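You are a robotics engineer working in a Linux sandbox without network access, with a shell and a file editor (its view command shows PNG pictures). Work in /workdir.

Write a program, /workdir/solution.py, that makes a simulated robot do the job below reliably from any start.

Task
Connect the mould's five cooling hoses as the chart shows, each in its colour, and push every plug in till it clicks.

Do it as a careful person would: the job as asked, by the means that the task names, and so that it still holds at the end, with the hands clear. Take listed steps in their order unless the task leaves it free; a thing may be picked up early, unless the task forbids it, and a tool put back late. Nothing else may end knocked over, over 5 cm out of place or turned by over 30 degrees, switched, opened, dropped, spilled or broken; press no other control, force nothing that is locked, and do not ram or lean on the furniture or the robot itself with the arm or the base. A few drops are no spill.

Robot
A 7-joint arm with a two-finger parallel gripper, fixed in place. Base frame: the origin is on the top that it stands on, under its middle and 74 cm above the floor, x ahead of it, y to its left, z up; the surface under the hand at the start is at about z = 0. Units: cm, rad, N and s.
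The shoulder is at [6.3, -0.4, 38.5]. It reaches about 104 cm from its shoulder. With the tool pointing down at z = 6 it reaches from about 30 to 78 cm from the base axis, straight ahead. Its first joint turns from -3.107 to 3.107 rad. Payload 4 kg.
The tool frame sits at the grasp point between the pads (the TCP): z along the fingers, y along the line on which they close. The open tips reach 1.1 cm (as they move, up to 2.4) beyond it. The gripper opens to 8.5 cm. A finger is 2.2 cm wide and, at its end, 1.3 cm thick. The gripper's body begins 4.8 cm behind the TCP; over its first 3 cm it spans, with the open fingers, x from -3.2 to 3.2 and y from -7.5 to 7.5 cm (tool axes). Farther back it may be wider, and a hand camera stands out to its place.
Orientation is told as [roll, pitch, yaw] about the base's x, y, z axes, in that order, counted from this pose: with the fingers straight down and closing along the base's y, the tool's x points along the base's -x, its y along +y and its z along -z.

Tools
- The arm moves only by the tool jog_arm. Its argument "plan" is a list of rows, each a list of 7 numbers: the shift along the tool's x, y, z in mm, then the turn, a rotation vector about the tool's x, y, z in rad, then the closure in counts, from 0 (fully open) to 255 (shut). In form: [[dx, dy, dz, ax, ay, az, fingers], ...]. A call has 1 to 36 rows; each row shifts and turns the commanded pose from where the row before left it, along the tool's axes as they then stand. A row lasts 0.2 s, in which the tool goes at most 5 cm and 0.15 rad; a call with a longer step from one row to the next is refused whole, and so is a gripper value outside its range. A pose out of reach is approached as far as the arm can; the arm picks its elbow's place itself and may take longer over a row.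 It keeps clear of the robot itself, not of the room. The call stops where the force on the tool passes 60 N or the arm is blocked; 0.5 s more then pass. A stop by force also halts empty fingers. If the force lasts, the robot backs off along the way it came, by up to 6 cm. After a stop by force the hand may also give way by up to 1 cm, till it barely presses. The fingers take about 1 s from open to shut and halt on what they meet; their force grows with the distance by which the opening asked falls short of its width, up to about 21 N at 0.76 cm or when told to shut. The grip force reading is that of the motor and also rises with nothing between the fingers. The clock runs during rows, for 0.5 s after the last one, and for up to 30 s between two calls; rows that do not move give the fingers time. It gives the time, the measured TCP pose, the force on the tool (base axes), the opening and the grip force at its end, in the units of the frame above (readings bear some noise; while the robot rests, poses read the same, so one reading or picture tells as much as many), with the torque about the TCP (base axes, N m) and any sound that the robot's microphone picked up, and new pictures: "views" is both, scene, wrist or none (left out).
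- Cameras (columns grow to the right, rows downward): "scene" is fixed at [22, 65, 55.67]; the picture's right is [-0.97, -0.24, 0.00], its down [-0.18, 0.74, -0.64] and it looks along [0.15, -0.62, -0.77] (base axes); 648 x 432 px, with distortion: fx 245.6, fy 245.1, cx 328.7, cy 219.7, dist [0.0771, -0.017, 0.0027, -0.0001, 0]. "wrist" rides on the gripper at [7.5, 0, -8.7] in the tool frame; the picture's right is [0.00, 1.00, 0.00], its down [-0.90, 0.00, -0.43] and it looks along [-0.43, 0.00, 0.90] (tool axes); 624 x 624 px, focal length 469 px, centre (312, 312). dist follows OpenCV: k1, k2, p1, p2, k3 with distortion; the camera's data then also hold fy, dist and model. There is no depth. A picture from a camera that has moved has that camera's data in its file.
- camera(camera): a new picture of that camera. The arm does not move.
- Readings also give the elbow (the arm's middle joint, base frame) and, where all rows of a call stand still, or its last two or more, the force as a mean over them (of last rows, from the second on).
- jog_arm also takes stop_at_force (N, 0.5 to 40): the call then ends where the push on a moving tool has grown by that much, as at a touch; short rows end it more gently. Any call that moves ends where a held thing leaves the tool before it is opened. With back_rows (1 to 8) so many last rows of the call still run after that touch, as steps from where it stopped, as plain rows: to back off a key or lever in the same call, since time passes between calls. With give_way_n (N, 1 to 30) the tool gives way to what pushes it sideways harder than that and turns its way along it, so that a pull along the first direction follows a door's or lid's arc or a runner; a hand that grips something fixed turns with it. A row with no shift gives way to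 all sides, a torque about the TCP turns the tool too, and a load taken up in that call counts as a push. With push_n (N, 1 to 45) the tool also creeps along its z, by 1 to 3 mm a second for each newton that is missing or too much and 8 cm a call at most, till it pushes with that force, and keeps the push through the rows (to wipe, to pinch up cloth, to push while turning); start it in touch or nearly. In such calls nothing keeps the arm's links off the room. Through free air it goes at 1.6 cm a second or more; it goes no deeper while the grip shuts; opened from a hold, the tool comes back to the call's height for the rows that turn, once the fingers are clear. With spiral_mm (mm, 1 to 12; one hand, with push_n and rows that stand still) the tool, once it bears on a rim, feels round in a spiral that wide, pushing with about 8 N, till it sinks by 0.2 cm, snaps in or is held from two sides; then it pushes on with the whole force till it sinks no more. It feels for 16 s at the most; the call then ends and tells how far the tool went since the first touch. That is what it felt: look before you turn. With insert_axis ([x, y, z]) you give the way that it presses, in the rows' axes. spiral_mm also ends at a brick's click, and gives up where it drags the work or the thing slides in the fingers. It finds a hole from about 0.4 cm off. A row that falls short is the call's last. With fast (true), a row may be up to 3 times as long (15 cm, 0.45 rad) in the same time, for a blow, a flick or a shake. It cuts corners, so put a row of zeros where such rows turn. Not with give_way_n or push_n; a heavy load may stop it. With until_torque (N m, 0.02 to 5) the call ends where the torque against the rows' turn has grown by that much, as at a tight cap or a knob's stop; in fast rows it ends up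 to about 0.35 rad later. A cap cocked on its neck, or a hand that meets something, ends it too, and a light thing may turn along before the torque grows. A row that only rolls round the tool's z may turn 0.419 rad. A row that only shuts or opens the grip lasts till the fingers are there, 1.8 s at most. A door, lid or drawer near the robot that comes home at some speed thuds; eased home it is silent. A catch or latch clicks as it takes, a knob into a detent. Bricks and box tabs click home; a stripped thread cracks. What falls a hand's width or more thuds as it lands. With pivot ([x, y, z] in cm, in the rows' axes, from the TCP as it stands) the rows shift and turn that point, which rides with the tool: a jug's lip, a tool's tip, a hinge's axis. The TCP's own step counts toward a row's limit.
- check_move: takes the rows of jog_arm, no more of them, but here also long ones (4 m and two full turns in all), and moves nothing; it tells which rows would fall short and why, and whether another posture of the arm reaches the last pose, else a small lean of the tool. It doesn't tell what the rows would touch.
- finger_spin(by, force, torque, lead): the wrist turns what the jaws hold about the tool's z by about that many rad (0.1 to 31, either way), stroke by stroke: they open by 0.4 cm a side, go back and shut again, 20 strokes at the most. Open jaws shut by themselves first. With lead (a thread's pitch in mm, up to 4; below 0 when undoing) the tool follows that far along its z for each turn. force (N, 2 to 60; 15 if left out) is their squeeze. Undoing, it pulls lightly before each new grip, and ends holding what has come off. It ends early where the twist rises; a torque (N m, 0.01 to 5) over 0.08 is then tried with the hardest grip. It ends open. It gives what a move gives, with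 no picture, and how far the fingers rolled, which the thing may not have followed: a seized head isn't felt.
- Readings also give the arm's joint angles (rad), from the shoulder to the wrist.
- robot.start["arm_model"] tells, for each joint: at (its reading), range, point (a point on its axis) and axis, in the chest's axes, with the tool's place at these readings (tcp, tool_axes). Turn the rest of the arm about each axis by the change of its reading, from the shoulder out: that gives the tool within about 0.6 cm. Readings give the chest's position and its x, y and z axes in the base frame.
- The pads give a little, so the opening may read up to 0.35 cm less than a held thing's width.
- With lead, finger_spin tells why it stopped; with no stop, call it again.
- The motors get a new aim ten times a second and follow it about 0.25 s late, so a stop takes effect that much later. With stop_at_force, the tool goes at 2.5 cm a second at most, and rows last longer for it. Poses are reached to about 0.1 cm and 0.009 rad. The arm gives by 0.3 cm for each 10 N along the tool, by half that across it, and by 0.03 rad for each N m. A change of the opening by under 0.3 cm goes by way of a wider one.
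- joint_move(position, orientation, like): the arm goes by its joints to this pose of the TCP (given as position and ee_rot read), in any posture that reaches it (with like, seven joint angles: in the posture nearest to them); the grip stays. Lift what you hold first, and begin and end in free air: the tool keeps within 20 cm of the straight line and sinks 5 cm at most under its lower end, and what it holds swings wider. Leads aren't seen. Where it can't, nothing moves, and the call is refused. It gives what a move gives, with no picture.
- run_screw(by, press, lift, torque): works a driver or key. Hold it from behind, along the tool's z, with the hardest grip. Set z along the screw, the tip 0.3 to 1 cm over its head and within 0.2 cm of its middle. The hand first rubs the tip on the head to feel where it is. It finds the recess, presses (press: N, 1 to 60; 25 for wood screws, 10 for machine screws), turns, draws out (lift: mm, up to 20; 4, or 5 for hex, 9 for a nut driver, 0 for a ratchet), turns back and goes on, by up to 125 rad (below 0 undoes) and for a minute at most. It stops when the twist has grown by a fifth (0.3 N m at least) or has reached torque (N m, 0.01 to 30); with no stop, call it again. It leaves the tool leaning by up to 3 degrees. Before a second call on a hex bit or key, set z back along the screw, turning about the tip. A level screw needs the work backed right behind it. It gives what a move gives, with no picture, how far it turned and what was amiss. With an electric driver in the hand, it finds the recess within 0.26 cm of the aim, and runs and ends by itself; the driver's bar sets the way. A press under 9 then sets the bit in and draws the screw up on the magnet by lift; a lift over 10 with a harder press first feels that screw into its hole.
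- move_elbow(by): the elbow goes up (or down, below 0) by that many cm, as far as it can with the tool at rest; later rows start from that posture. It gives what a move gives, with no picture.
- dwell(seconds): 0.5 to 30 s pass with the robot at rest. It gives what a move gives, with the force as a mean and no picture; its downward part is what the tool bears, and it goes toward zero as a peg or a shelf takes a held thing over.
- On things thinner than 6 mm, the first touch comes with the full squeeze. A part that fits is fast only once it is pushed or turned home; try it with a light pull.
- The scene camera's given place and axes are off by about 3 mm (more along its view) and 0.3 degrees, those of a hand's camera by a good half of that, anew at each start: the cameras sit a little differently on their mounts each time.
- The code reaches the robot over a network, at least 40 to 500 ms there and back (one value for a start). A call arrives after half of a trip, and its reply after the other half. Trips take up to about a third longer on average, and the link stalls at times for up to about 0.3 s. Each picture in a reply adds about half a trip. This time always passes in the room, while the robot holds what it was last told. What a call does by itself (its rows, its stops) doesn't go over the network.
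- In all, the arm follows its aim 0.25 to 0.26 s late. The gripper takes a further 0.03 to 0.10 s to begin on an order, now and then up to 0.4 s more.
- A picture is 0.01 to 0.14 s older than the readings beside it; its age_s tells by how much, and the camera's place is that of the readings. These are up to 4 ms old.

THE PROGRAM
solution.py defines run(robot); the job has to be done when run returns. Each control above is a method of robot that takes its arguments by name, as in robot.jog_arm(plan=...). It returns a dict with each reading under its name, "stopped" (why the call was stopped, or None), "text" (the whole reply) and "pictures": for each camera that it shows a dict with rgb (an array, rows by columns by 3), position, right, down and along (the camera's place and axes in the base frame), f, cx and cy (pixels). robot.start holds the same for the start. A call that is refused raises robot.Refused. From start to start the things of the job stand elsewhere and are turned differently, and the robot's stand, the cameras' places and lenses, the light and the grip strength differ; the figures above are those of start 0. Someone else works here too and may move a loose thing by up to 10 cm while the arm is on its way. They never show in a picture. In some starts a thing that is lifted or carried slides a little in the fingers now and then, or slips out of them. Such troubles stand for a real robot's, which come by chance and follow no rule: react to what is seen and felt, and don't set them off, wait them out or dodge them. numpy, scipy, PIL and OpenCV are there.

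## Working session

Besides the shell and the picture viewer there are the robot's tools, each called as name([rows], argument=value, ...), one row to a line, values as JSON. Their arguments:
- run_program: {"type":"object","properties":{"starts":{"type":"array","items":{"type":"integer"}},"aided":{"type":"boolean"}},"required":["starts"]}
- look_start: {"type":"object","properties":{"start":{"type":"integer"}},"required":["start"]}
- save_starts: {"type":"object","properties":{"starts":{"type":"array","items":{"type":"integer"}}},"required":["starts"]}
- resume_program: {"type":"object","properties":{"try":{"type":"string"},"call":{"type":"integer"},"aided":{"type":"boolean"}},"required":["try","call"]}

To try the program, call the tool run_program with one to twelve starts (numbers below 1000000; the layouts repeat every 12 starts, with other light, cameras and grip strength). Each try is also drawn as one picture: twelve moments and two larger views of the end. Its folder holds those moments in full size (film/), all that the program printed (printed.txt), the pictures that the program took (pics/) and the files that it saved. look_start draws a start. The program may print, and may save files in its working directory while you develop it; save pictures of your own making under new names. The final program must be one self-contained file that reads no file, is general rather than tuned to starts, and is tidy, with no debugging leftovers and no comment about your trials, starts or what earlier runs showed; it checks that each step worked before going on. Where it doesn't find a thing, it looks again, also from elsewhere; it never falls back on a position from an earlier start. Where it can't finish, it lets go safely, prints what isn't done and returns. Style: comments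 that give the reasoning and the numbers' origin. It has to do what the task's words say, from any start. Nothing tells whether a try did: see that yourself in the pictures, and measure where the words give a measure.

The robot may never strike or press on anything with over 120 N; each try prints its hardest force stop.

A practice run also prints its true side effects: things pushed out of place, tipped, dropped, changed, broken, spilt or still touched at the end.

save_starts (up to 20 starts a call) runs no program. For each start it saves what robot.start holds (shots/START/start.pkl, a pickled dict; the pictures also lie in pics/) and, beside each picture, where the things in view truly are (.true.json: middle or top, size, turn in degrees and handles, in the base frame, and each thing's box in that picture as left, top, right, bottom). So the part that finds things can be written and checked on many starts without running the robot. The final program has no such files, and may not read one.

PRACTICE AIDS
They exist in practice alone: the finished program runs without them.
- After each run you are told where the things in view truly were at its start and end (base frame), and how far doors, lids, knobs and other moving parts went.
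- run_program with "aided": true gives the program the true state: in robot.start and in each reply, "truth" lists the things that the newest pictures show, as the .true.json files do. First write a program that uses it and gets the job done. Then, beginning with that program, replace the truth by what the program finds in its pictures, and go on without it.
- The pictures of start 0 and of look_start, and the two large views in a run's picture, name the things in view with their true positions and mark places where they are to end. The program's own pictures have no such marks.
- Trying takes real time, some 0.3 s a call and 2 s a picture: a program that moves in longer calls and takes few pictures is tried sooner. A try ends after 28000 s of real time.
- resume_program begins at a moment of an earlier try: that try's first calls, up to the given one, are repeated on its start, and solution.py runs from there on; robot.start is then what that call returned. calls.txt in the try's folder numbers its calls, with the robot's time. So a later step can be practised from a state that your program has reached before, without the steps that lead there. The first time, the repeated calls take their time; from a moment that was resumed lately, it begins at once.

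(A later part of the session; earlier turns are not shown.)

run_program(starts=[204,205,206,207,208,209,210,211,212,213,214,215])

```text
start 204: the program ran to its end; ended at 1102 s after 515 calls; force stops 0; side effects: none; picture: runs/057_start204/film.png
truly, at the start (base frame, cm): blue hose middle [38.4, 35.4, 0.8]; hose plug middle [61.6, 36.7, 0.8], turned 137.0 degrees; hose plug middle [16.4, 28.3, 1.5], turned -86.0 degrees; red hose middle [34.2, 33.9, 0.5]; hose plug middle [61.7, 32.8, 0.8], turned 160.0 degrees; hose plug middle [6.9, 36.7, 0.8], turned 174.0 degrees; blue hose middle [31.4, 28.6, 0.5]; hose plug middle [54.9, 28.8, 0.8], turned 7.0 degrees; hose plug middle [7.9, 28.9, 0.8], turned -7.0 degrees; black hose middle [36.4, 19.0, 0.5]; hose plug middle [51.9, 18.6, 0.8], turned 5.0 degrees; hose plug middle [20.9, 20.1, 0.8], turned -5.0 degrees; red hose middle [40.8, 21.1, 0.5]; hose plug middle [68.2, 17.8, 0.8], turned 143.0 degrees; hose plug middle [13.5, 24.3, 0.8], turned 180.0 degrees; hose chart middle [62.0, -6.5, 13.3], turned 178.0 degrees
truly, at the end (base frame, cm): blue hose middle [38.1, 8.3, 21.8]; hose plug middle [50.5, 8.2, 11.6], turned -121.0 degrees; hose plug middle [27.8, 8.3, 9.1], turned 19.0 degrees; red hose middle [33.0, 8.6, 24.0]; hose plug middle [44.5, 8.3, 11.6], turned 30.0 degrees; hose plug middle [22.2, 8.3, 9.1], turned 105.0 degrees; blue hose middle [35.5, 12.6, 22.3]; hose plug middle [44.5, 13.8, 11.6], turned -106.0 degrees; hose plug middle [27.8, 13.9, 9.1], turned 98.0 degrees; black hose middle [52.7, 14.3, 20.1]; hose plug middle [50.5, 13.9, 11.6], turned 145.0 degrees; hose plug middle [55.5, 13.8, 11.6], turned -45.0 degrees; red hose middle [38.5, 12.0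, 22.2]; hose plug middle [55.5, 8.2, 11.6], turned -91.0 degrees; hose plug middle [22.2, 13.9, 9.1], turned 36.0 degrees

start 205: the program ran to its end; ended at 698 s after 304 calls; force stops 0; side effects: hs red hose1 a on the floor; hs red hose1 b on the floor; picture: runs/057_start205/film.png
truly, at the start (base frame, cm): blue hose middle [23.8, 63.5, 0.5]; hose plug middle [42.3, 77.8, 0.8], turned -151.0 degrees; hose plug middle [5.2, 49.3, 0.8], turned -151.0 degrees; red hose middle [15.7, 47.2, 1.0]; hose plug middle [25.4, 72.5, 1.0], turned -101.0 degrees; hose plug middle [0.8, 24.4, 0.8], turned 46.0 degrees; blue hose middle [19.8, 58.1, 0.8]; hose plug middle [32.3, 78.0, 0.8], turned 38.0 degrees; hose plug middle [6.1, 39.2, 0.8], turned 47.0 degrees; black hose middle [26.1, 48.1, 0.5]; hose plug middle [36.1, 60.0, 0.8], turned 113.0 degrees; hose plug middle [15.9, 36.4, 0.8], turned 47.0 degrees; red hose middle [21.1, 48.5, 0.7]; hose plug middle [41.6, 66.7, 0.8], turned 47.0 degrees; hose plug middle [-0.9, 32.0, 0.8], turned 39.0 degrees
truly, at the end (base frame, cm): blue hose middle [23.9, 63.3, 0.5]; hose plug middle [42.3, 77.8, 0.8], turned -179.0 degrees; hose plug middle [4.8, 49.8, 0.8], turned 62.0 degrees; blue hose middle [32.3, 37.0, 21.8]; hose plug middle [40.5, 45.1, 11.6], turned 91.0 degrees; hose plug middle [24.5, 29.0, 9.1], turned 151.0 degrees; black hose middle [26.1, 48.1, 0.5]; hose plug middle [36.1, 60.0, 0.8], turned 118.0 degrees; hose plug middle [15.9, 36.4, 0.8], turned 47.0 degrees; red hose middle [29.0, 32.2, 24.0]; hose plug middle [36.3, 40.8, 11.6], turned 70.0 degrees; hose plug middle [20.5, 25.0, 9.1], turned 150.0 degrees; hose chart middle [63.1, 45.4, 13.3], turned -122.0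 degrees
Looking again: the next hose isn't to be seen.
Looking again: the next hose isn't to be seen.
Giving up: the next hose isn't to be seen.
Not done: the red hose from C to 2.
Not done: the blue hose from A to 6.
Not done: the black hose from 4 to 1.

start 206: the program ran to its end; ended at 1030 s after 484 calls; force stops 0; side effects: hs black hose3 a on the floor; hs black hose3 b on the floor; picture: runs/057_start206/film.png
truly, at the start (base frame, cm): blue hose middle [52.5, 45.8, 0.5]; hose plug middle [76.0, 46.8, 0.8], turned 178.0 degrees; hose plug middle [29.0, 45.2, 0.8], turned -167.0 degrees; red hose middle [56.5, 37.5, 0.5]; hose plug middle [83.6, 32.7, 0.8], turned 67.0 degrees; hose plug middle [29.3, 40.2, 0.8], turned 21.0 degrees; blue hose middle [45.4, 34.9, 0.7]; hose plug middle [68.5, 38.9, 0.8], turned -175.0 degrees; hose plug middle [22.3, 31.1, 0.8], turned -14.0 degrees; black hose middle [47.2, 29.4, 0.5]; hose plug middle [62.7, 29.3, 0.8], turned 0.0 degrees; hose plug middle [31.7, 29.4, 0.8], turned 1.0 degrees; red hose middle [55.9, 32.5, 0.7]; hose plug middle [83.3, 30.8, 0.8], turned 80.0 degrees; hose plug middle [28.7, 36.1, 0.8], turned 169.0 degrees
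truly, at the end (base frame, cm): blue hose middle [45.8, 23.7, 22.4]; hose plug middle [54.5, 23.8, 11.6], turned -20.0 degrees; hose plug middle [37.8, 23.8, 9.1], turned 106.0 degrees; red hose middle [48.4, 21.0, 22.3]; hose plug middle [65.5, 18.3, 11.6], turned -76.0 degrees; hose plug middle [32.2, 23.8, 9.1], turned -30.0 degrees; blue hose middle [48.5, 18.4, 21.8]; hose plug middle [60.5, 18.2, 11.6], turned -90.0 degrees; hose plug middle [37.8, 18.3, 9.1], turned 33.0 degrees; black hose middle [47.7, 59.9, -73.4]; hose plug middle [59.8, 69.7, -73.2], turned 125.0 degrees; red hose middle [43.3, 18.8, 24.0]; hose plug middle [32.2, 18.2, 9.1], turned 31.0 degrees; hose plug middle [54.5, 18.2, 11.6], turned 121.0 degrees
Looking again: the next hose isn't to be seen.
Looking again: the next hose isn't to be seen.
Giving up: the next hose isn't to be seen.
Not done: the black hose from 4 to 1.

start 207: the program ran to its end; ended at 1512 s after 615 calls; force stops 0; side effects: none; picture: runs/057_start207/film.png
truly, at the start (base frame, cm): blue hose middle [28.1, 44.4, 0.5]; hose plug middle [44.6, 61.1, 0.8], turned -139.0 degrees; hose plug middle [11.3, 27.9, 0.8], turned -124.0 degrees; red hose middle [39.0, 48.6, 0.5]; hose plug middle [59.1, 67.5, 0.8], turned -151.0 degrees; hose plug middle [18.6, 30.2, 0.8], turned -135.0 degrees; blue hose middle [38.0, 29.4, 0.5]; hose plug middle [55.4, 45.2, 0.8], turned 58.0 degrees; hose plug middle [20.3, 13.9, 0.8], turned -87.0 degrees; black hose middle [46.3, 38.2, 1.0]; hose plug middle [54.8, 51.1, 0.8], turned 50.0 degrees; hose plug middle [36.4, 26.3, 0.9], turned -132.0 degrees; red hose middle [45.4, 43.7, 0.5]; hose plug middle [63.8, 64.1, 0.8], turned 123.0 degrees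; hose plug middle [26.4, 23.8, 0.8], turned 61.0 degrees; hose chart middle [85.3, 26.1, 13.3], turned -145.0 degrees
truly, at the end (base frame, cm): blue hose middle [49.7, 25.9, 21.8]; hose plug middle [58.2, 34.4, 11.6], turned -60.0 degrees; hose plug middle [42.2, 18.4, 9.1], turned 27.0 degrees; red hose middle [45.1, 23.3, 23.9]; hose plug middle [38.2, 14.4, 9.1], turned 77.0 degrees; hose plug middle [54.0, 30.2, 11.6], turned -179.0 degrees; blue hose middle [44.3, 27.4, 22.4]; hose plug middle [50.0, 34.2, 11.6], turned -13.0 degrees; hose plug middle [38.2, 22.3, 9.1], turned 151.0 degrees; black hose middle [56.1, 40.4, 20.0]; hose plug middle [54.2, 38.4, 11.6], turned 6.0 degrees; hose plug middle [57.8, 41.9, 11.6], turned 122.0 degrees; red hose middle [47.9, 27.4, 22.2]; hose plug middle [61.7, 38.0, 11.6], turned -46.0 degrees; hose plug middle [34.2, 18.4, 9.1], turned 76.0 degrees

start 208: the program ran to its end; ended at 1042 s after 448 calls; force stops 0; side effects: none; picture: runs/057_start208/film.png
truly, at the start (base frame, cm): blue hose middle [19.0, 61.3, 0.5]; hose plug middle [35.5, 78.1, 0.8], turned -139.0 degrees; hose plug middle [2.3, 44.8, 0.8], turned -124.0 degrees; red hose middle [16.8, 53.9, 0.5]; hose plug middle [36.1, 73.5, 0.8], turned -146.0 degrees; hose plug middle [-2.8, 34.6, 0.8], turned -133.0 degrees; blue hose middle [29.4, 55.4, 0.8]; hose plug middle [48.2, 69.3, 0.8], turned 42.0 degrees; hose plug middle [9.8, 42.5, 0.8], turned 39.0 degrees; black hose middle [30.0, 52.9, 0.5]; hose plug middle [38.7, 65.7, 0.8], turned 61.0 degrees; hose plug middle [20.1, 40.9, 0.8], turned 46.0 degrees; red hose middle [26.9, 54.0, 0.5]; hose plug middle [45.1, 74.6, 0.8], turned 55.0 degrees; hose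 plug middle [8.5, 33.7, 0.8], turned 34.0 degrees
truly, at the end (base frame, cm): blue hose middle [29.7, 42.0, 22.4]; hose plug middle [35.8, 48.4, 11.6], turned 9.0 degrees; hose plug middle [24.0, 36.5, 9.1], turned 136.0 degrees; red hose middle [32.3, 35.7, 24.0]; hose plug middle [39.8, 44.3, 11.6], turned 15.0 degrees; hose plug middle [24.0, 28.6, 9.1], turned 165.0 degrees; blue hose middle [36.4, 39.9, 21.7]; hose plug middle [44.0, 48.6, 11.6], turned 70.0 degrees; hose plug middle [28.0, 32.5, 9.1], turned 135.0 degrees; black hose middle [42.0, 53.8, 20.1]; hose plug middle [43.7, 56.1, 11.6], turned 0.0 degrees; hose plug middle [40.1, 52.5, 11.6], turned 98.0 degrees; red hose middle [33.6, 41.8, 22.2]; hose plug middle [47.6, 52.1, 11.6], turned -28.0 degrees; hose plug middle [20.1, 32.5, 9.1], turned 63.0 degrees

start 209: the program ran to its end; ended at 1281 s after 509 calls; force stops 0; side effects: none; picture: runs/057_start209/film.png
truly, at the start (base frame, cm): blue hose middle [26.7, 48.5, 0.5]; hose plug middle [43.1, 65.3, 0.8], turned -139.0 degrees; hose plug middle [10.0, 32.0, 0.8], turned -124.0 degrees; red hose middle [35.0, 39.4, 1.0]; hose plug middle [49.5, 62.7, 0.8], turned 52.0 degrees; hose plug middle [18.7, 17.4, 0.8], turned 48.0 degrees; blue hose middle [40.5, 42.3, 0.7]; hose plug middle [59.3, 56.1, 0.8], turned 87.0 degrees; hose plug middle [19.3, 32.6, 0.8], turned 18.0 degrees; black hose middle [41.0, 39.2, 1.0]; hose plug middle [51.2, 51.0, 0.8], turned 142.0 degrees; hose plug middle [30.8, 27.6, 0.8], turned -44.0 degrees; red hose middle [37.4, 41.2, 0.5]; hose plug middle [56.3, 61.0, 0.8], turned 87.0 degrees; hose plug middle [16.1, 23.9, 0.8], turned 28.0 degrees
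truly, at the end (base frame, cm): blue hose middle [43.4, 25.2, 21.7]; hose plug middle [51.1, 34.4, 11.6], turned -61.0 degrees; hose plug middle [35.1, 18.4, 9.1], turned 109.0 degrees; red hose middle [39.0, 21.9, 24.0]; hose plug middle [46.9, 30.2, 11.6], turned 74.0 degrees; hose plug middle [31.1, 14.4, 9.1], turned 136.0 degrees; blue hose middle [36.3, 28.1, 22.3]; hose plug middle [31.1, 22.4, 9.1], turned 106.0 degrees; hose plug middle [42.9, 34.1, 11.6], turned 135.0 degrees; black hose middle [48.5, 40.5, 20.1]; hose plug middle [47.1, 38.4, 11.6], turned -135.0 degrees; hose plug middle [50.7, 41.9, 11.6], turned -60.0 degrees; red hose middle [40.9, 27.4, 22.2]; hose plug middle [54.7, 37.9, 11.6], turned -63.0 degrees; hose plug middle [27.2, 18.4, 9.1], turned 66.0 degrees

start 210: the program ran to its end; ended at 1364 s after 555 calls; force stops 0; side effects: none; picture: runs/057_start210/film.png
truly, at the start (base frame, cm): blue hose middle [13.8, 48.6, 0.5]; hose plug middle [29.7, 65.9, 0.8], turned -137.0 degrees; hose plug middle [-2.4, 31.5, 0.8], turned -121.0 degrees; red hose middle [12.8, 43.4, 0.5]; hose plug middle [31.9, 63.2, 0.8], turned -150.0 degrees; hose plug middle [-6.7, 24.0, 0.8], turned -132.0 degrees; blue hose middle [17.0, 42.4, 0.5]; hose plug middle [33.5, 59.2, 0.8], turned 62.0 degrees; hose plug middle [0.2, 25.9, 0.8], turned -117.0 degrees; black hose middle [22.4, 41.2, 1.0]; hose plug middle [34.7, 50.4, 0.8], turned 37.0 degrees; hose plug middle [8.4, 34.7, 1.4], turned 137.0 degrees; red hose middle [24.8, 44.4, 0.5]; hose plug middle [42.5, 65.5, 0.8], turned -163.0 degrees; hose plug middle [7.0, 23.4, 0.8], turned -116.0 degrees
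truly, at the end (base frame, cm): blue hose middle [32.6, 29.6, 21.8]; hose plug middle [40.5, 38.0, 11.6], turned 60.0 degrees; hose plug middle [24.5, 21.9, 9.1], turned 158.0 degrees; red hose middle [27.1, 26.7, 23.9]; hose plug middle [36.3, 33.7, 11.6], turned -61.0 degrees; hose plug middle [20.5, 18.0, 9.1], turned -45.0 degrees; blue hose middle [26.2, 31.2, 22.4]; hose plug middle [32.3, 37.7, 11.6], turned -60.0 degrees; hose plug middle [20.5, 25.9, 9.1], turned 166.0 degrees; black hose middle [38.0, 43.8, 20.1]; hose plug middle [36.5, 42.0, 11.6], turned -173.0 degrees; hose plug middle [40.2, 45.4, 11.6], turned -57.0 degrees; red hose middle [30.0, 31.2, 22.3]; hose plug middle [44.0, 41.5, 11.6], turned -94.0 degrees; hose plug middle [16.6, 21.9, 9.1], turned -60.0 degrees

start 211: the program ran to its end; ended at 1451 s after 585 calls; force stops 0; side effects: none; picture: runs/057_start211/film.png
truly, at the start (base frame, cm): blue hose middle [23.3, 64.5, 0.5]; hose plug middle [40.4, 80.6, 0.8], turned -142.0 degrees; hose plug middle [5.9, 48.7, 0.8], turned -122.0 degrees; red hose middle [18.7, 47.5, 0.9]; hose plug middle [41.6, 61.4, 1.1], turned 170.0 degrees; hose plug middle [0.0, 27.7, 0.8], turned -42.0 degrees; blue hose middle [20.5, 51.3, 0.8]; hose plug middle [37.6, 67.2, 0.8], turned 64.0 degrees; hose plug middle [1.5, 37.7, 0.8], turned 61.0 degrees; black hose middle [26.5, 47.5, 0.5]; hose plug middle [37.0, 58.8, 0.8], turned -89.0 degrees; hose plug middle [15.7, 36.3, 0.8], turned 46.0 degrees; red hose middle [23.8, 47.9, 0.5]; hose plug middle [41.3, 69.2, 0.8], turned 93.0 degrees; hose plug middle [6.0, 26.9, 0.8], turned 11.0 degrees
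truly, at the end (base frame, cm): blue hose middle [36.4, 39.9, 21.8]; hose plug middle [44.1, 48.6, 11.6], turned -2.0 degrees; hose plug middle [28.0, 32.5, 9.1], turned 165.0 degrees; red hose middle [31.5, 35.9, 24.1]; hose plug middle [39.8, 44.3, 11.6], turned -45.0 degrees; hose plug middle [24.1, 28.6, 9.1], turned 76.0 degrees; blue hose middle [29.9, 41.9, 22.4]; hose plug middle [35.9, 48.3, 11.6], turned -100.0 degrees; hose plug middle [24.1, 36.5, 9.1], turned -104.0 degrees; black hose middle [41.5, 54.7, 20.0]; hose plug middle [40.1, 52.6, 11.6], turned 113.0 degrees; hose plug middle [43.7, 56.0, 11.6], turned 60.0 degrees; red hose middle [33.4, 41.9, 22.1]; hose plug middle [47.6, 52.1, 11.6], turned -38.0 degrees; hose plug middle [20.1, 32.5, 9.1], turned 1.0 degrees

start 212: the program ran to its end; ended at 1203 s after 507 calls; force stops 0; side effects: none; picture: runs/057_start212/film.png
truly, at the start (base frame, cm): blue hose middle [53.8, -23.6, 0.5]; hose plug middle [69.4, -40.8, 0.8], turned 123.0 degrees; hose plug middle [39.9, -4.7, 0.8], turned 125.0 degrees; red hose middle [42.0, -13.3, 0.7]; hose plug middle [64.9, -27.7, 0.8], turned 157.0 degrees; hose plug middle [23.5, 6.6, 0.8], turned -157.0 degrees; blue hose middle [36.6, -13.9, 0.5]; hose plug middle [54.4, -29.4, 0.8], turned 134.0 degrees; hose plug middle [19.1, 1.8, 0.8], turned 151.0 degrees; black hose middle [36.9, -22.8, 0.9]; hose plug middle [46.1, -35.2, 0.8], turned -59.0 degrees; hose plug middle [26.9, -10.9, 0.9], turned 133.0 degrees; red hose middle [36.7, -21.1, 0.5]; hose plug middle [57.4, -38.9, 0.8], turned 119.0 degrees; hose plug middle [14.6, -4.9, 0.8], turned 173.0 degrees; hose chart middle [36.4, -63.2, 13.3], turned 124.0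 degrees
truly, at the end (base frame, cm): blue hose middle [29.6, -31.7, 21.7]; hose plug middle [38.0, -40.5, 11.6], turned -166.0 degrees; hose plug middle [21.9, -24.4, 9.1], turned -34.0 degrees; red hose middle [25.1, -27.8, 24.0]; hose plug middle [33.7, -36.3, 11.6], turned -165.0 degrees; hose plug middle [18.0, -20.5, 9.1], turned -30.0 degrees; blue hose middle [30.9, -26.3, 22.4]; hose plug middle [37.7, -32.3, 11.6], turned -150.0 degrees; hose plug middle [25.9, -20.5, 9.1], turned 32.0 degrees; black hose middle [44.0, -38.4, 20.1]; hose plug middle [42.0, -36.5, 11.6], turned -108.0 degrees; hose plug middle [45.5, -40.1, 11.6], turned 80.0 degrees; red hose middle [31.5, -30.3, 22.2]; hose plug middle [41.5, -44.1, 11.6], turned -12.0 degrees; hose plug middle [21.9, -16.6, 9.1], turned 50.0 degrees

start 213: the program ran to its end; ended at 1117 s after 520 calls; force stops 0; side effects: none; picture: runs/057_start213/film.png
truly, at the start (base frame, cm): blue hose middle [61.3, -32.3, 0.5]; hose plug middle [79.1, -47.7, 0.8], turned 134.0 degrees; hose plug middle [43.8, -16.6, 0.8], turned 151.0 degrees; red hose middle [46.8, -21.4, 0.5]; hose plug middle [65.6, -41.4, 0.8], turned 118.0 degrees; hose plug middle [28.4, -1.0, 0.8], turned 136.0 degrees; blue hose middle [41.9, -30.3, 0.5]; hose plug middle [61.5, -43.2, 0.8], turned 142.0 degrees; hose plug middle [22.4, -17.1, 0.8], turned 159.0 degrees; black hose middle [48.2, -43.7, 0.5]; hose plug middle [39.1, -31.1, 0.8], turned -59.0 degrees; red hose middle [48.6, -30.6, 0.5]; hose plug middle [69.6, -48.4, 0.8], turned 125.0 degrees; hose plug middle [28.0, -12.4, 0.8], turned 142.0 degrees
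truly, at the end (base frame, cm): blue hose middle [35.8, -36.5, 22.3]; hose plug middle [29.4, -31.1, 9.1], turned -102.0 degrees; hose plug middle [41.2, -42.9, 11.6], turned 75.0 degrees; red hose middle [34.9, -40.6, 22.3]; hose plug middle [45.1, -54.6, 11.6], turned -135.0 degrees; hose plug middle [25.5, -27.1, 9.1], turned -14.0 degrees; blue hose middle [33.2, -43.2, 21.8]; hose plug middle [41.6, -51.1, 11.6], turned -75.0 degrees; hose plug middle [25.5, -35.0, 9.1], turned 62.0 degrees; black hose middle [47.5, -44.3, 0.5]; hose plug middle [58.3, -55.6, 0.8], turned -31.0 degrees; hose plug middle [37.6, -32.3, 0.8], turned -74.0 degrees; red hose middle [29.0, -38.9, 24.0]; hose plug middle [37.3, -46.9, 11.6], turned -15.0 degrees; hose plug middle [21.5, -31.1, 9.1], turned 46.0 degrees
Looking again: the hose is caught.
Looking again: the hose is caught.
Looking again: the hose is caught.
Looking again: a black hose is trapped.
Looking again: a black hose is trapped.
Giving up: a black hose is trapped.
Not done: the black hose from 4 to 1.

start 214: the program ran to its end; ended at 1141 s after 514 calls; force stops 0; side effects: none; picture: runs/057_start214/film.png
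truly, at the start (base frame, cm): blue hose middle [61.9, 25.0, 0.5]; hose plug middle [85.4, 25.2, 0.8], turned 176.0 degrees; hose plug middle [38.4, 25.2, 0.8], turned -169.0 degrees; red hose middle [43.7, 22.2, 0.5]; hose plug middle [71.2, 21.9, 0.8], turned 166.0 degrees; hose plug middle [16.2, 23.1, 0.8], turned -179.0 degrees; blue hose middle [47.0, 18.0, 0.5]; hose plug middle [70.5, 18.2, 0.8], turned 176.0 degrees; hose plug middle [23.5, 18.2, 0.8], turned -170.0 degrees; black hose middle [59.5, 13.1, 0.5]; hose plug middle [74.9, 14.7, 0.8], turned 9.0 degrees; hose plug middle [44.0, 12.4, 0.8], turned -2.0 degrees; red hose middle [49.5, 11.2, 0.5]; hose plug middle [76.9, 12.8, 0.8], turned 166.0 degrees; hose plug middle [22.0, 11.1, 0.8], turned 176.0 degrees
truly, at the end (base frame, cm): blue hose middle [46.1, 4.5, 22.3]; hose plug middle [37.8, 3.8, 9.1], turned -56.0 degrees; hose plug middle [54.5, 3.8, 11.6], turned 120.0 degrees; red hose middle [42.5, -1.6, 24.0]; hose plug middle [54.5, -1.8, 11.6], turned -106.0 degrees; hose plug middle [32.2, -1.8, 9.1], turned 30.0 degrees; blue hose middle [48.4, -2.3, 21.8]; hose plug middle [60.5, -1.8, 11.6], turned -105.0 degrees; hose plug middle [37.8, -1.8, 9.1], turned 75.0 degrees; black hose middle [63.0, 3.6, 20.0]; hose plug middle [65.5, 3.7, 11.6], turned -31.0 degrees; hose plug middle [60.5, 3.8, 11.6], turned -5.0 degrees; red hose middle [48.8, 0.6, 22.2]; hose plug middle [65.5, -1.8, 11.6], turned -26.0 degrees; hose plug middle [32.2, 3.8, 9.1], turned 105.0 degrees

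start 215: the program ran to its end; ended at 1147 s after 539 calls; force stops 0; side effects: none; picture: runs/057_start215/film.png
truly, at the start (base frame, cm): blue hose middle [56.6, -10.0, 0.5]; hose plug middle [33.0, -10.0, 0.8], turned -4.0 degrees; hose plug middle [80.1, -10.4, 0.8], turned 10.0 degrees; red hose middle [52.4, 3.2, 0.5]; hose plug middle [24.9, 3.4, 0.8], turned -25.0 degrees; hose plug middle [79.8, 3.8, 0.8], turned -3.0 degrees; blue hose middle [46.1, 7.3, 5.9]; hose plug middle [41.9, 25.7, 2.4], turned -147.0 degrees; hose plug middle [60.5, -7.6, 0.9], turned 57.0 degrees; black hose middle [53.4, 6.4, 0.5]; hose plug middle [37.9, 7.1, 0.8], turned 179.0 degrees; hose plug middle [68.9, 5.5, 0.8], turned 176.0 degrees; red hose middle [45.3, -1.2, 0.5]; hose plug middle [18.6, -6.8, 0.8], turned 2.0 degrees; hose plug middle [72.6, 0.2, 0.8], turned 4.0 degrees
truly, at the end (base frame, cm): blue hose middle [56.2, 17.3, 21.8]; hose plug middle [44.5, 16.8, 11.6], turned 139.0 degrees; hose plug middle [67.2, 16.7, 9.1], turned -74.0 degrees; red hose middle [62.5, 16.3, 24.0]; hose plug middle [50.5, 16.8, 11.6], turned 75.0 degrees; hose plug middle [72.8, 16.7, 9.1], turned -149.0 degrees; blue hose middle [59.3, 10.8, 22.4]; hose plug middle [50.5, 11.2, 11.6], turned -105.0 degrees; hose plug middle [67.2, 11.1, 9.1], turned 47.0 degrees; black hose middle [41.6, 11.3, 20.2]; hose plug middle [39.5, 11.2, 11.6], turned 147.0 degrees; hose plug middle [44.5, 11.2, 11.6], turned -74.0 degrees; red hose middle [56.3, 14.4, 22.2]; hose plug middle [39.5, 16.8, 11.6], turned 149.0 degrees; hose plug middle [72.8, 11.2, 9.1], turned -91.0 degrees
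```

View /workdir/runs/057_start205/film.png

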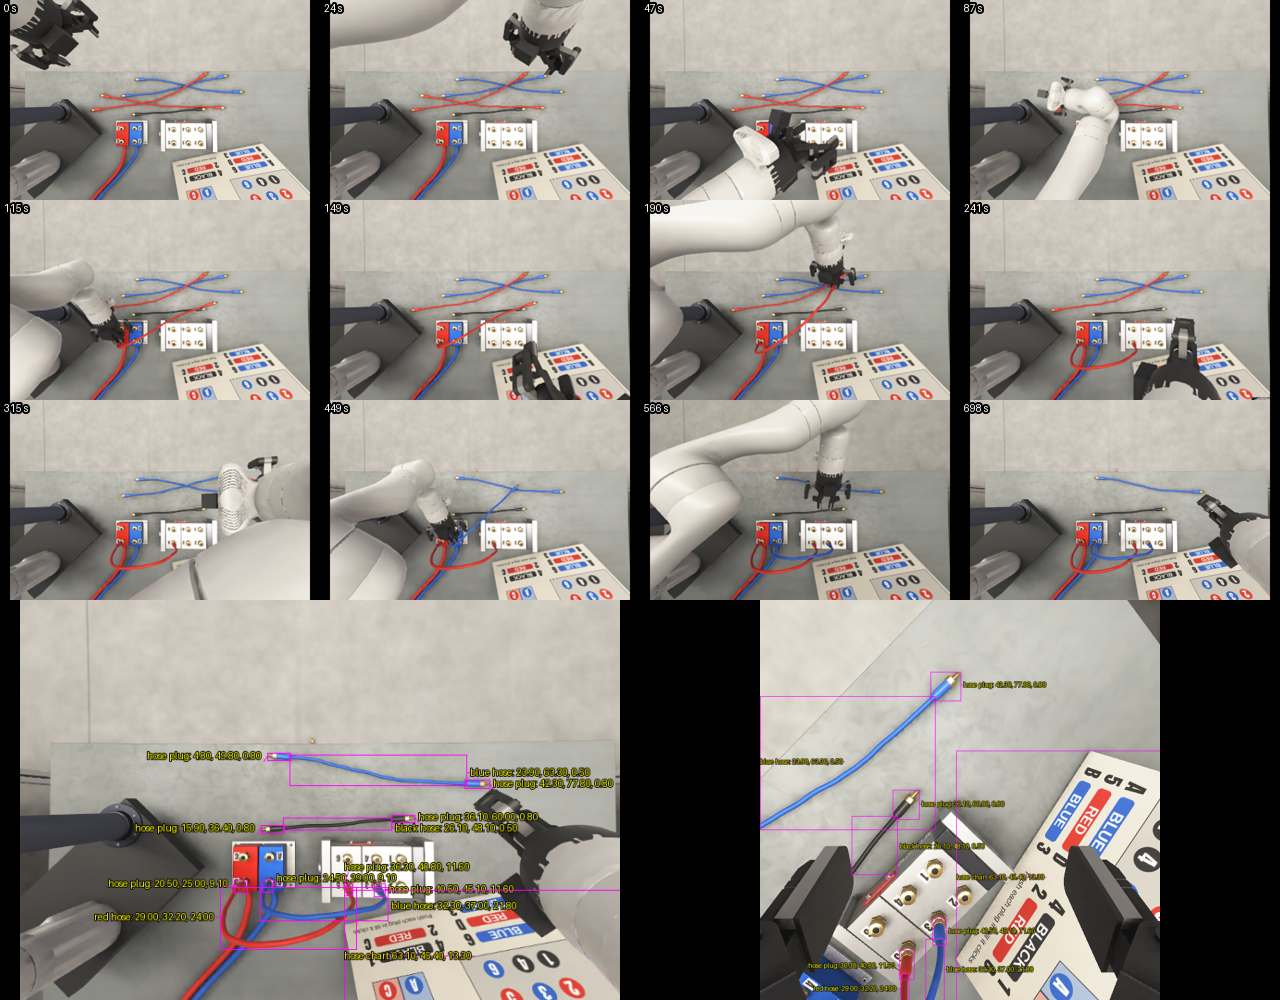

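View /workdir/runs/057_start206/film.png

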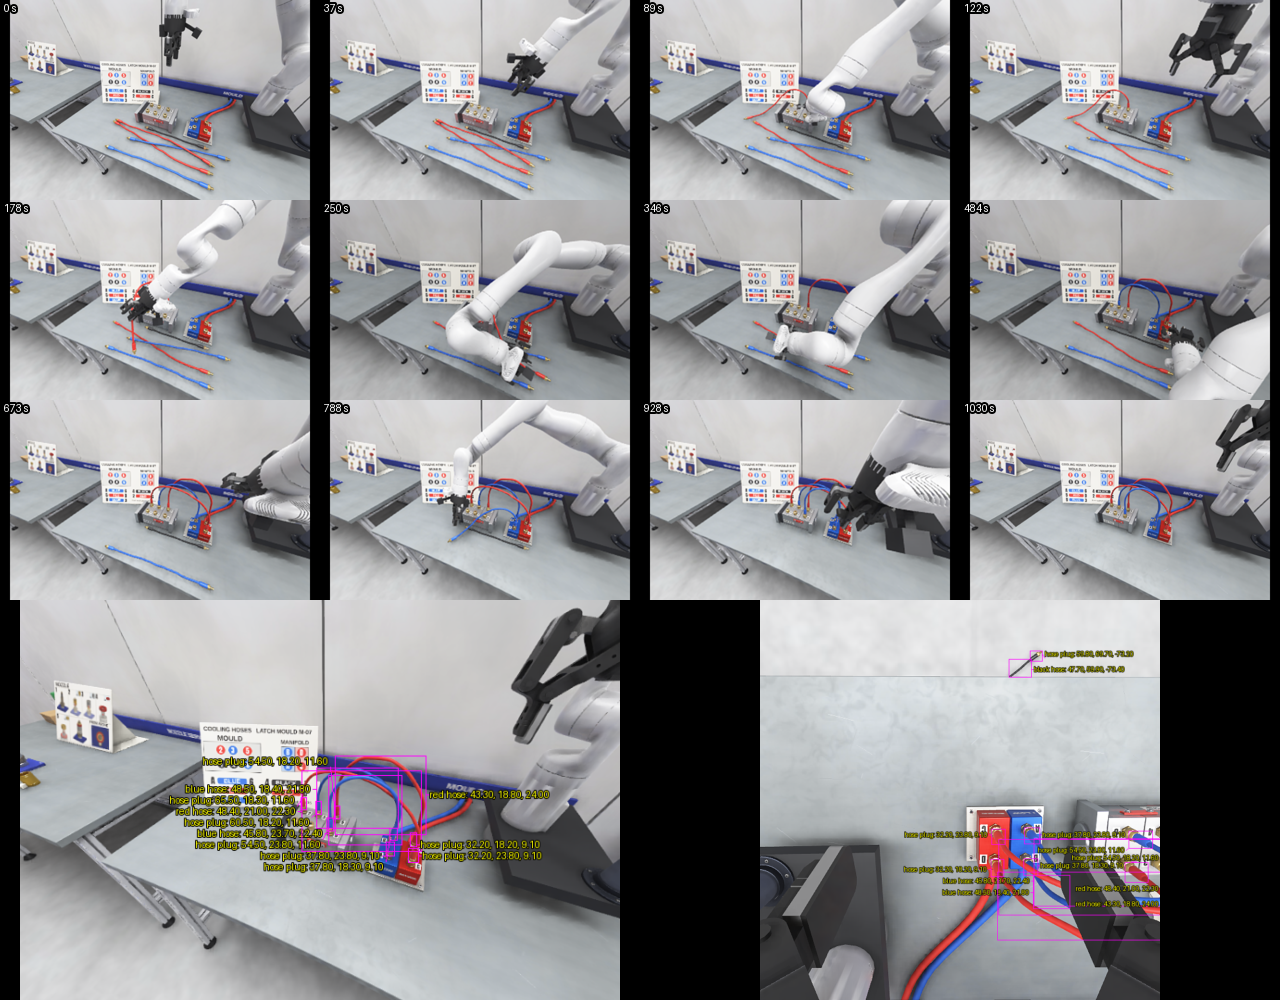

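```bash
cd /workdir; cat dev/p8_job.py
```

```text
# ---------------------------------------------------------------- the work

class Job:
    """Carries out the chosen moves and checks each step of them."""

    PATIENCE = 9  # moves in a row that seat no plug
    ON_SLEEVE = (1.25, 1.66)  # a held sleeve reads 1.4 to 1.55 cm; more is the hex or a plug gripped askew

    def __init__(self, robot):
        self.arm = Arm(robot)
        self.station = Station(self.arm)
        self.chooser = Chooser(self.station)
        self.taken = None  # for what is in the fingers: the Pose at which it was taken, and its Planner
        self.anchors = set()  # the sockets in which the hose of this move is seated

    def work(self):
        """Look, choose and move, till the pictures of a last look leave no socket empty."""
        arm, station = self.arm, self.station
        arm.line(arm.p + 8 * UP, step=4)  # well above everything, before the joints are moved
        views = station.find()
        # The most plugs seated so far, the rounds since, and those in a row that failed or found no move.
        most = idle = troubles = vain = 0
        while idle < self.PATIENCE:
            move, self.anchors = None, set()
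            try:
                station.survey(views, widely=troubles > 1)
                move = self.chooser.press() or (self.chooser.choose() if station.undone() else None)
                if move is None:
                    return
                {Connect: self.connect, Shift: self.shift, Press: self.press}[type(move)](move)
                troubles = vain = 0
            except (Stuck, arm.robot.Refused) as trouble:
                troubles, vain = troubles + 1, 0 if move else vain + 1
                if vain >= 3:  # three looks in a row have shown nothing to try
                    raise
                if isinstance(trouble, Caught):
                    self.chooser.catches[move.hose.colour] += 1
                    self.chooser.tugged |= self.anchors
                print(f"Looking again: {trouble}.")
                log('TROUBLE', trouble); log_scene(self)
                self.let_go()
            idle, most = (0 if len(station.home) > most else idle + 1), max(most, len(station.home))
            views = None
        raise Stuck("the work doesn't get on")

    def grip(self, p, R, slack, openings):
        """Come in along the fingers to within slack of a pose, shut them, and check what they hold."""
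        arm = self.arm
        # A hose that is brushed pushes back with a few newtons; more is something hard.
        arm.line(p - 3 * R[:, 2], R, stop_at_force=12)
        if not arm.stopped:
            arm.line(p, R, step=0.35, rest=1, stop_at_force=8)
        if not arm.stopped and norm(p - arm.p) > 0.07:
            arm.nudge(p - arm.p, stop_at_force=8)
        log('  at grip', arm.R.T @ (arm.p - p), arm.stopped)
        if norm(p - arm.p) > slack:
            raise Stuck("something is in the fingers' way")
        arm.fingers(0)
        log('  opening', arm.opening)
        if not openings[0] < arm.opening < openings[1]:
            raise Stuck("the fingers didn't close on what they were to take")

    def shift(self, move):
        """Take a hose and lay it down elsewhere."""
        arm = self.arm
        log('SHIFT', move.hose.colour)
        self.chooser.misses.append(("shift", move.hold.p))
        arm.fingers(READY)
        arm.travel(way_in(self.station.planner(READY), move.hold))
        self.grip(move.hold.p, move.hold.R, 1.2, (0.5, 1.9))  # the hose reads 0.65 cm, a hex 1.8
        way = self.chooser.way_over(move, arm.q)
        if not way:
            raise NoWay("there is no clear way for the hose")
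        self.carry(move.hose, *way, by_feel=True)
        for pose in move.descent[1:]:
            log_scene(self)
            arm.draw(*pose)
        arm.line(move.drop.p, move.drop.R, step=1.0, stop_at_force=6)
        self.release()
        self.rise()

    def carry(self, hose, planner, lift, find, by_feel=False):
        """Lift what the fingers hold and take it along a Route; always by feel if it was caught before."""
        arm = self.arm
        self.taken = (Pose(arm.p, arm.R, arm.q), planner)
        self.anchors = {plug.socket for plug in hose.plugs[:hose.seated]}
        arm.draw(arm.p + lift)
        return arm.travel(find, by_feel or self.chooser.catches[hose.colour] > 0)

    def release(self):
        """Open a little, so as to catch nothing beside the fingers, and draw them back."""
        arm = self.arm
        self.taken = None
        arm.fingers(READY + 0.5)
        arm.line(arm.p - 7 * arm.R[:, 2])

    def connect(self, move):
        """Take a plug, carry it to its socket and seat it."""
        arm, station, hose, end, name = self.arm, self.station, move.hose, move.end, move.name
        log('CONNECT', hose.colour, end, name, 'price %.1f risk %.1f lean %.0f' % (move.price, move.risk, math.degrees(move.lean)))
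        self.chooser.misses.append(("connect", hose.plugs[end].at(2.7)))
        held = self.take(move)
        carriage = Carriage(station, hose, end, name, held)
        start = carriage.start(arm.q)
        if not start:
            raise NoWay(f"there is no clear way to socket {name}")
        way = self.carry(hose, carriage.planner, start[0], carriage.route).index
        for posture in carriage.legs[way, 1:]:
            arm.read(arm.robot.dwell(seconds=2.0))  # the hanging hose swings to its side
            arm.follow(np.linspace(arm.q, posture, 5))
        outward, fall = -unit(arm.R[:, 2] * [1, 1, 0]), carriage.falls[way]
        log('  side %.0f fall %.0f' % tuple(np.degrees(wrap(bearing(np.array([outward, fall])) - station.yaw))))
        self.seat(self.check_held(held), held, name)
        log_scene(self)
        station.home.add(name)
        self.anchors.add(name)
        self.chooser.misses.clear()
        self.chooser.catches[hose.colour] = min(1, self.chooser.catches[hose.colour])
        plug = seated(hose.colour, name, station.sockets)
        station.hoses.remove(hose)
        station.hoses.append(guessed([hose.plugs[0], plug]) if hose.seated else drooping(plug, fall))
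        self.release()
        # The hose may lie on the hand, which therefore leaves level, and to the side away from it;
        # but always somewhat to the front, since the arches stand behind. One that is hooked
        # under the hand holds it back, and comes off as the hand rises.
        aside = (outward * (fall @ outward) - fall) / max(0.3, norm(np.cross(fall, outward)))
        way, front = outward + 0.2 * UP + 0.9 * aside, station.axes[:, 1]
        self.withdraw(10, way + max(0.0, 0.4 - way @ front) * front, stop_at_force=6)
        self.rise()
        log_scene(self)

    def press(self, move):
        """Take a seated plug as it was held for seating, and push it home."""
        arm = self.arm
        log('PRESS')
        arm.fingers(READY)
        arm.travel(way_in(self.station.planner(READY), move.hold))
        self.grip(move.hold.p, move.hold.R, 0.6, self.ON_SLEEVE)
        log_scene(self)
        self.push(1.5, 25)
        self.release()
        self.withdraw(10, self.station.axes[:, 1] - arm.R[:, 2], stop_at_force=6)
        self.rise()

    def rise(self):
        """Take the hand up from among the hoses, by feel. If it is held back it has one on it,
        and goes down again to draw out to the front or to a side first."""
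        arm, (along, front, _) = self.arm, self.station.axes.T
        for way in (front, front - 2 * along, front + 2 * along, None):
            low = arm.p
            self.withdraw(22, UP + 0.4 * front, stop_at_force=6)
            log('  leave', self.station.local(low), self.station.local(arm.p), bool(arm.stopped))
            if "force" not in (arm.stopped or ""):
                return
            log('HELD BACK'); log_scene(self)
            arm.line(low)
            if way is not None:
                self.withdraw(12, way, stop_at_force=12)
        raise Stuck("a hose lies on the hand")

    def withdraw(self, length, liked, **options):
        """Move the hand straight by a length, the clearest way near the liked one."""
        way = self.station.planner(self.arm.opening).way_out(self.arm.q, length, liked)
        if way:
            self.arm.line(self.arm.p + way[0], **options)
            if self.arm.stopped:
                log('  TUG', self.anchors)
                self.chooser.tugged |= self.anchors

    def take(self, move):
        """Measure a plug from two places near it, grip it, and give its pose in the tool's frame."""
        arm, station, (p, R, q), plug = self.arm, self.station, move.hold, move.hose.plugs[move.end]
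        roll, back = (grid.ravel() for grid in np.meshgrid([0.45, -0.45, 0.28, -0.28], [9.0, 14.0]))
        rolled = spin(roll[:, None] * plug.axis)
        aside = plug.back + rolled @ (p - plug.back) - back[:, None] * (rolled @ R[:, 2])
        planner, views = station.planner(READY), []
        arm.fingers(READY)
        with contextlib.suppress(NoWay):  # one picture will do, if less well
            arm.travel(lambda start: planner.route(start, aside, rolled @ R, 0.1 * back - 3 * np.abs(roll), q))
            views.append(station.picture())
        arm.travel(way_in(planner, move.hold))
        views.append(station.picture())
        seen = fit_plug(views, plug, FINE)
        log_plug(self, 'close', seen, plug, views)
        # From afar a plug is placed to within 1 cm. One that is much farther off has been moved.
        if seen.score < 0.4 or seen.apart(plug) > 1.8:
            raise Stuck("the plug isn't where it was")
        # Measured from so near, the plug's place needs less to spare than when the hold was chosen.
        ps, Rs, price, _ = plug_holds(station.room(move.hose, plug.at(2.7)), seen, [move.lean], grace=0.12)
        if not len(ps) or norm(turn_between(R, Rs)).min() > 0.5:
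            raise Stuck("the plug lies too tight")
        best = (price + 8 * norm(turn_between(R, Rs))).argmin()
        self.grip(ps[best], Rs[best], 0.6, self.ON_SLEEVE)
        return centred(seen.in_tool(arm.p, arm.R))

    def check_held(self, held):
        """The held plug as it sits now: it may have slid."""
        arm = self.arm
        view = self.station.picture(fingers_hide=False)
        seen = fit_held(view, held.moved(arm.p, arm.R), arm.R)
        log_plug(self, 'held', seen, held.moved(arm.p, arm.R), [view])
        if arm.opening < 1.1 or seen.score < 0.3:
            raise Stuck("the plug has slipped out of the fingers")
        seen = seen.in_tool(arm.p, arm.R)
        # Farther off, the pads would bear on the sleeve's taper or with their edge, and let it pivot.
        # The picture errs by up to 0.17 rad in the plug's direction; by 0.3 it has pivoted already.
        if norm(seen.at(2.2) - held.at(2.2)) > 0.65 or norm(seen.axis - held.axis) > 0.3:
            raise Stuck("the plug has slid in the fingers")
        return seen

    def tip(self, held, name):
        """Where the held plug's tip is, counted from a socket's mouth."""
        return self.arm.p + self.arm.R @ held.at(PLUG_LENGTH) - self.station.sockets[name]

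    def push(self, length, force):
        """Straight down, in rows of 1 mm so as to stop gently. Tells whether the catch was heard."""
        arm = self.arm
        arm.line(arm.p - length * UP, step=0.1, stop_at_force=force)
        log('  push', force, self.station.local(arm.p), arm.heard, bool(arm.stopped))
        return "snap" in arm.heard

    def enter(self, seen, proper, name, R):
        """Poke lightly till the tip sinks into the socket. Tells whether it has clicked already."""
        arm, held, inward = self.arm, centred(seen), unit(R[:, 2] * [1, 1, 0])
        arm.line(self.station.sockets[name] + 1.5 * UP - R @ held.at(PLUG_LENGTH), R, step=1.5)
        # The picture and the grip tell the tip's place about equally well, and least well along
        # the fingers. Each poke goes where the bore most likely is, given those that missed.
        spots = np.stack(np.meshgrid(*[np.linspace(-0.8, 0.8, 33)] * 2), -1).reshape(-1, 2)
        odds = (1 + norm(spots / [0.3, 0.15]) ** 2) ** -2
        middle = R @ (held.at(PLUG_LENGTH) - (seen.at(PLUG_LENGTH) + proper.at(PLUG_LENGTH)) / 2)
        spots = middle * [1, 1, 0] + spots @ np.array([inward, np.cross(UP, inward)])

        def tip():
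            return self.tip(held, name)

        def drawn_in(at):  # the socket's lead-in takes a tip that is 0.2 cm off
            return ramp(norm((spots - at[..., None, :])[..., :2]), 0.26, 0.14)

        catchment = drawn_in(spots)
        for _ in range(14):  # so many pokes cover the socket's face
            aim = spots[(catchment @ odds).argmax()] + 0.4 * UP
            if tip()[2] < 0.2:
                arm.line(arm.p + (0.4 - tip()[2]) * UP, R, step=0.6)
            arm.line(arm.p + aim - tip(), R, step=0.6)
            arm.nudge((aim - tip()) * [1, 1, 0])
            clicked = self.push(1.5, 9)
            log('  poke', tip())
            if clicked or tip()[2] < -0.45:  # deeper than the lead-in and the tip's error together
                return clicked
            odds *= 1 - 0.95 * drawn_in(tip())
        raise Stuck(f"the plug didn't find socket {name}")

    def seat(self, seen, proper, name):
        """Push the held plug into its socket till it clicks, and try it.

        seen is the plug as the last picture shows it in the fingers, proper as they took it."""
        arm, held, inward = self.arm, centred(seen), bearing(self.arm.R[None, :, 2])
        clicked = self.enter(seen, proper, name, stood_up(held, inward)[0])
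        # The catch takes at 13 to 17 N. More is no use once the fingers have slid down the plug.
        clicked = clicked or self.push(2.4, 20)
        clicked = clicked or (self.tip(held, name)[2] > -DEPTH - 0.8 and self.push(2.4, 32))
        if not clicked:
            # It jams if it sits askew in the fingers. The socket holds it upright while they take it anew.
            depth, R = min(-self.tip(held, name)[2], 1.0), stood_up(proper, inward)[0]
            arm.fingers(READY)
            p = self.station.sockets[name] - depth * UP - R @ proper.at(PLUG_LENGTH)
            arm.line(p, R, step=0.3, rest=1, stop_at_force=8)
            arm.fingers(0)
            log('  regrip', arm.opening)
            gripped = self.ON_SLEEVE[0] < arm.opening < self.ON_SLEEVE[1]
            if not (gripped and (self.push(2.4, 20) or self.push(2.4, 32))):
                raise Stuck(f"the plug didn't click in socket {name}")
        # A locked plug holds the hand back; a loose one comes out with under 2 N.
        # The first 1.5 cm may go into easing the push.
        arm.line(arm.p + 3 * UP, step=0.1, stop_at_force=5)
        log('  pull', self.tip(held, name), arm.heard, arm.stopped)
        if not arm.stopped or arm.opening < 1.1:
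            raise Stuck(f"the plug isn't locked in socket {name}")
        # The click may come 0.2 cm before the hex is down, and that last bit goes as stiffly as the catch.
        # Pads that have slid 0.3 cm down the plug would land on the socket, so they take it higher up.
        slid = -DEPTH - self.tip(held, name)[2]
        if slid > 0.25:
            arm.fingers(READY)
            arm.nudge((slid + 0.1) * UP, stop_at_force=8)
            arm.fingers(0)
            log('  regrip', arm.opening)
        self.push(1.5, 25)

    def let_go(self):
        """Lay what is held back where it was taken, open the fingers and take the hand away."""
        arm = self.arm
        if self.taken and arm.opening > 0.4:
            (p, R, q), planner = self.taken
            with contextlib.suppress(Stuck):
                if any(norm(arm.p - at) < 5 for at in self.station.sockets.values()):
                    arm.line(arm.p + 3 * UP, step=0.3, stop_at_force=8)  # out of the socket first
                    if arm.stopped:
                        raise Stuck("the plug is held fast")
                if norm(arm.p - p) > 10:
                    arm.travel(lambda start: planner.route(start, p[None] + 8 * UP, R[None], near=q))
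                arm.line(p + 0.3 * UP, R, step=1.0, stop_at_force=6)
        self.taken = None
        if arm.closure == 255:
            arm.fingers(READY + 0.5)
        if arm.p[2] < ARCH_TOP:
            self.withdraw(8, -arm.R[:, 2], stop_at_force=15)
        if arm.p[2] < ARCH_TOP:
            with contextlib.suppress(Stuck):
                self.rise()


def run(robot):
    job = Job(robot)
    try:
        job.work()
    except (Stuck, robot.Refused) as trouble:
        print(f"Giving up: {trouble}.")
        log('GIVING UP', trouble)
        job.let_go()
    for colour, one, other in job.station.undone():
        print(f"Not done: the {colour} hose from {one} to {other}.")
    log('END', sorted(job.station.home), 'cpu %.0f' % time.process_time())
```

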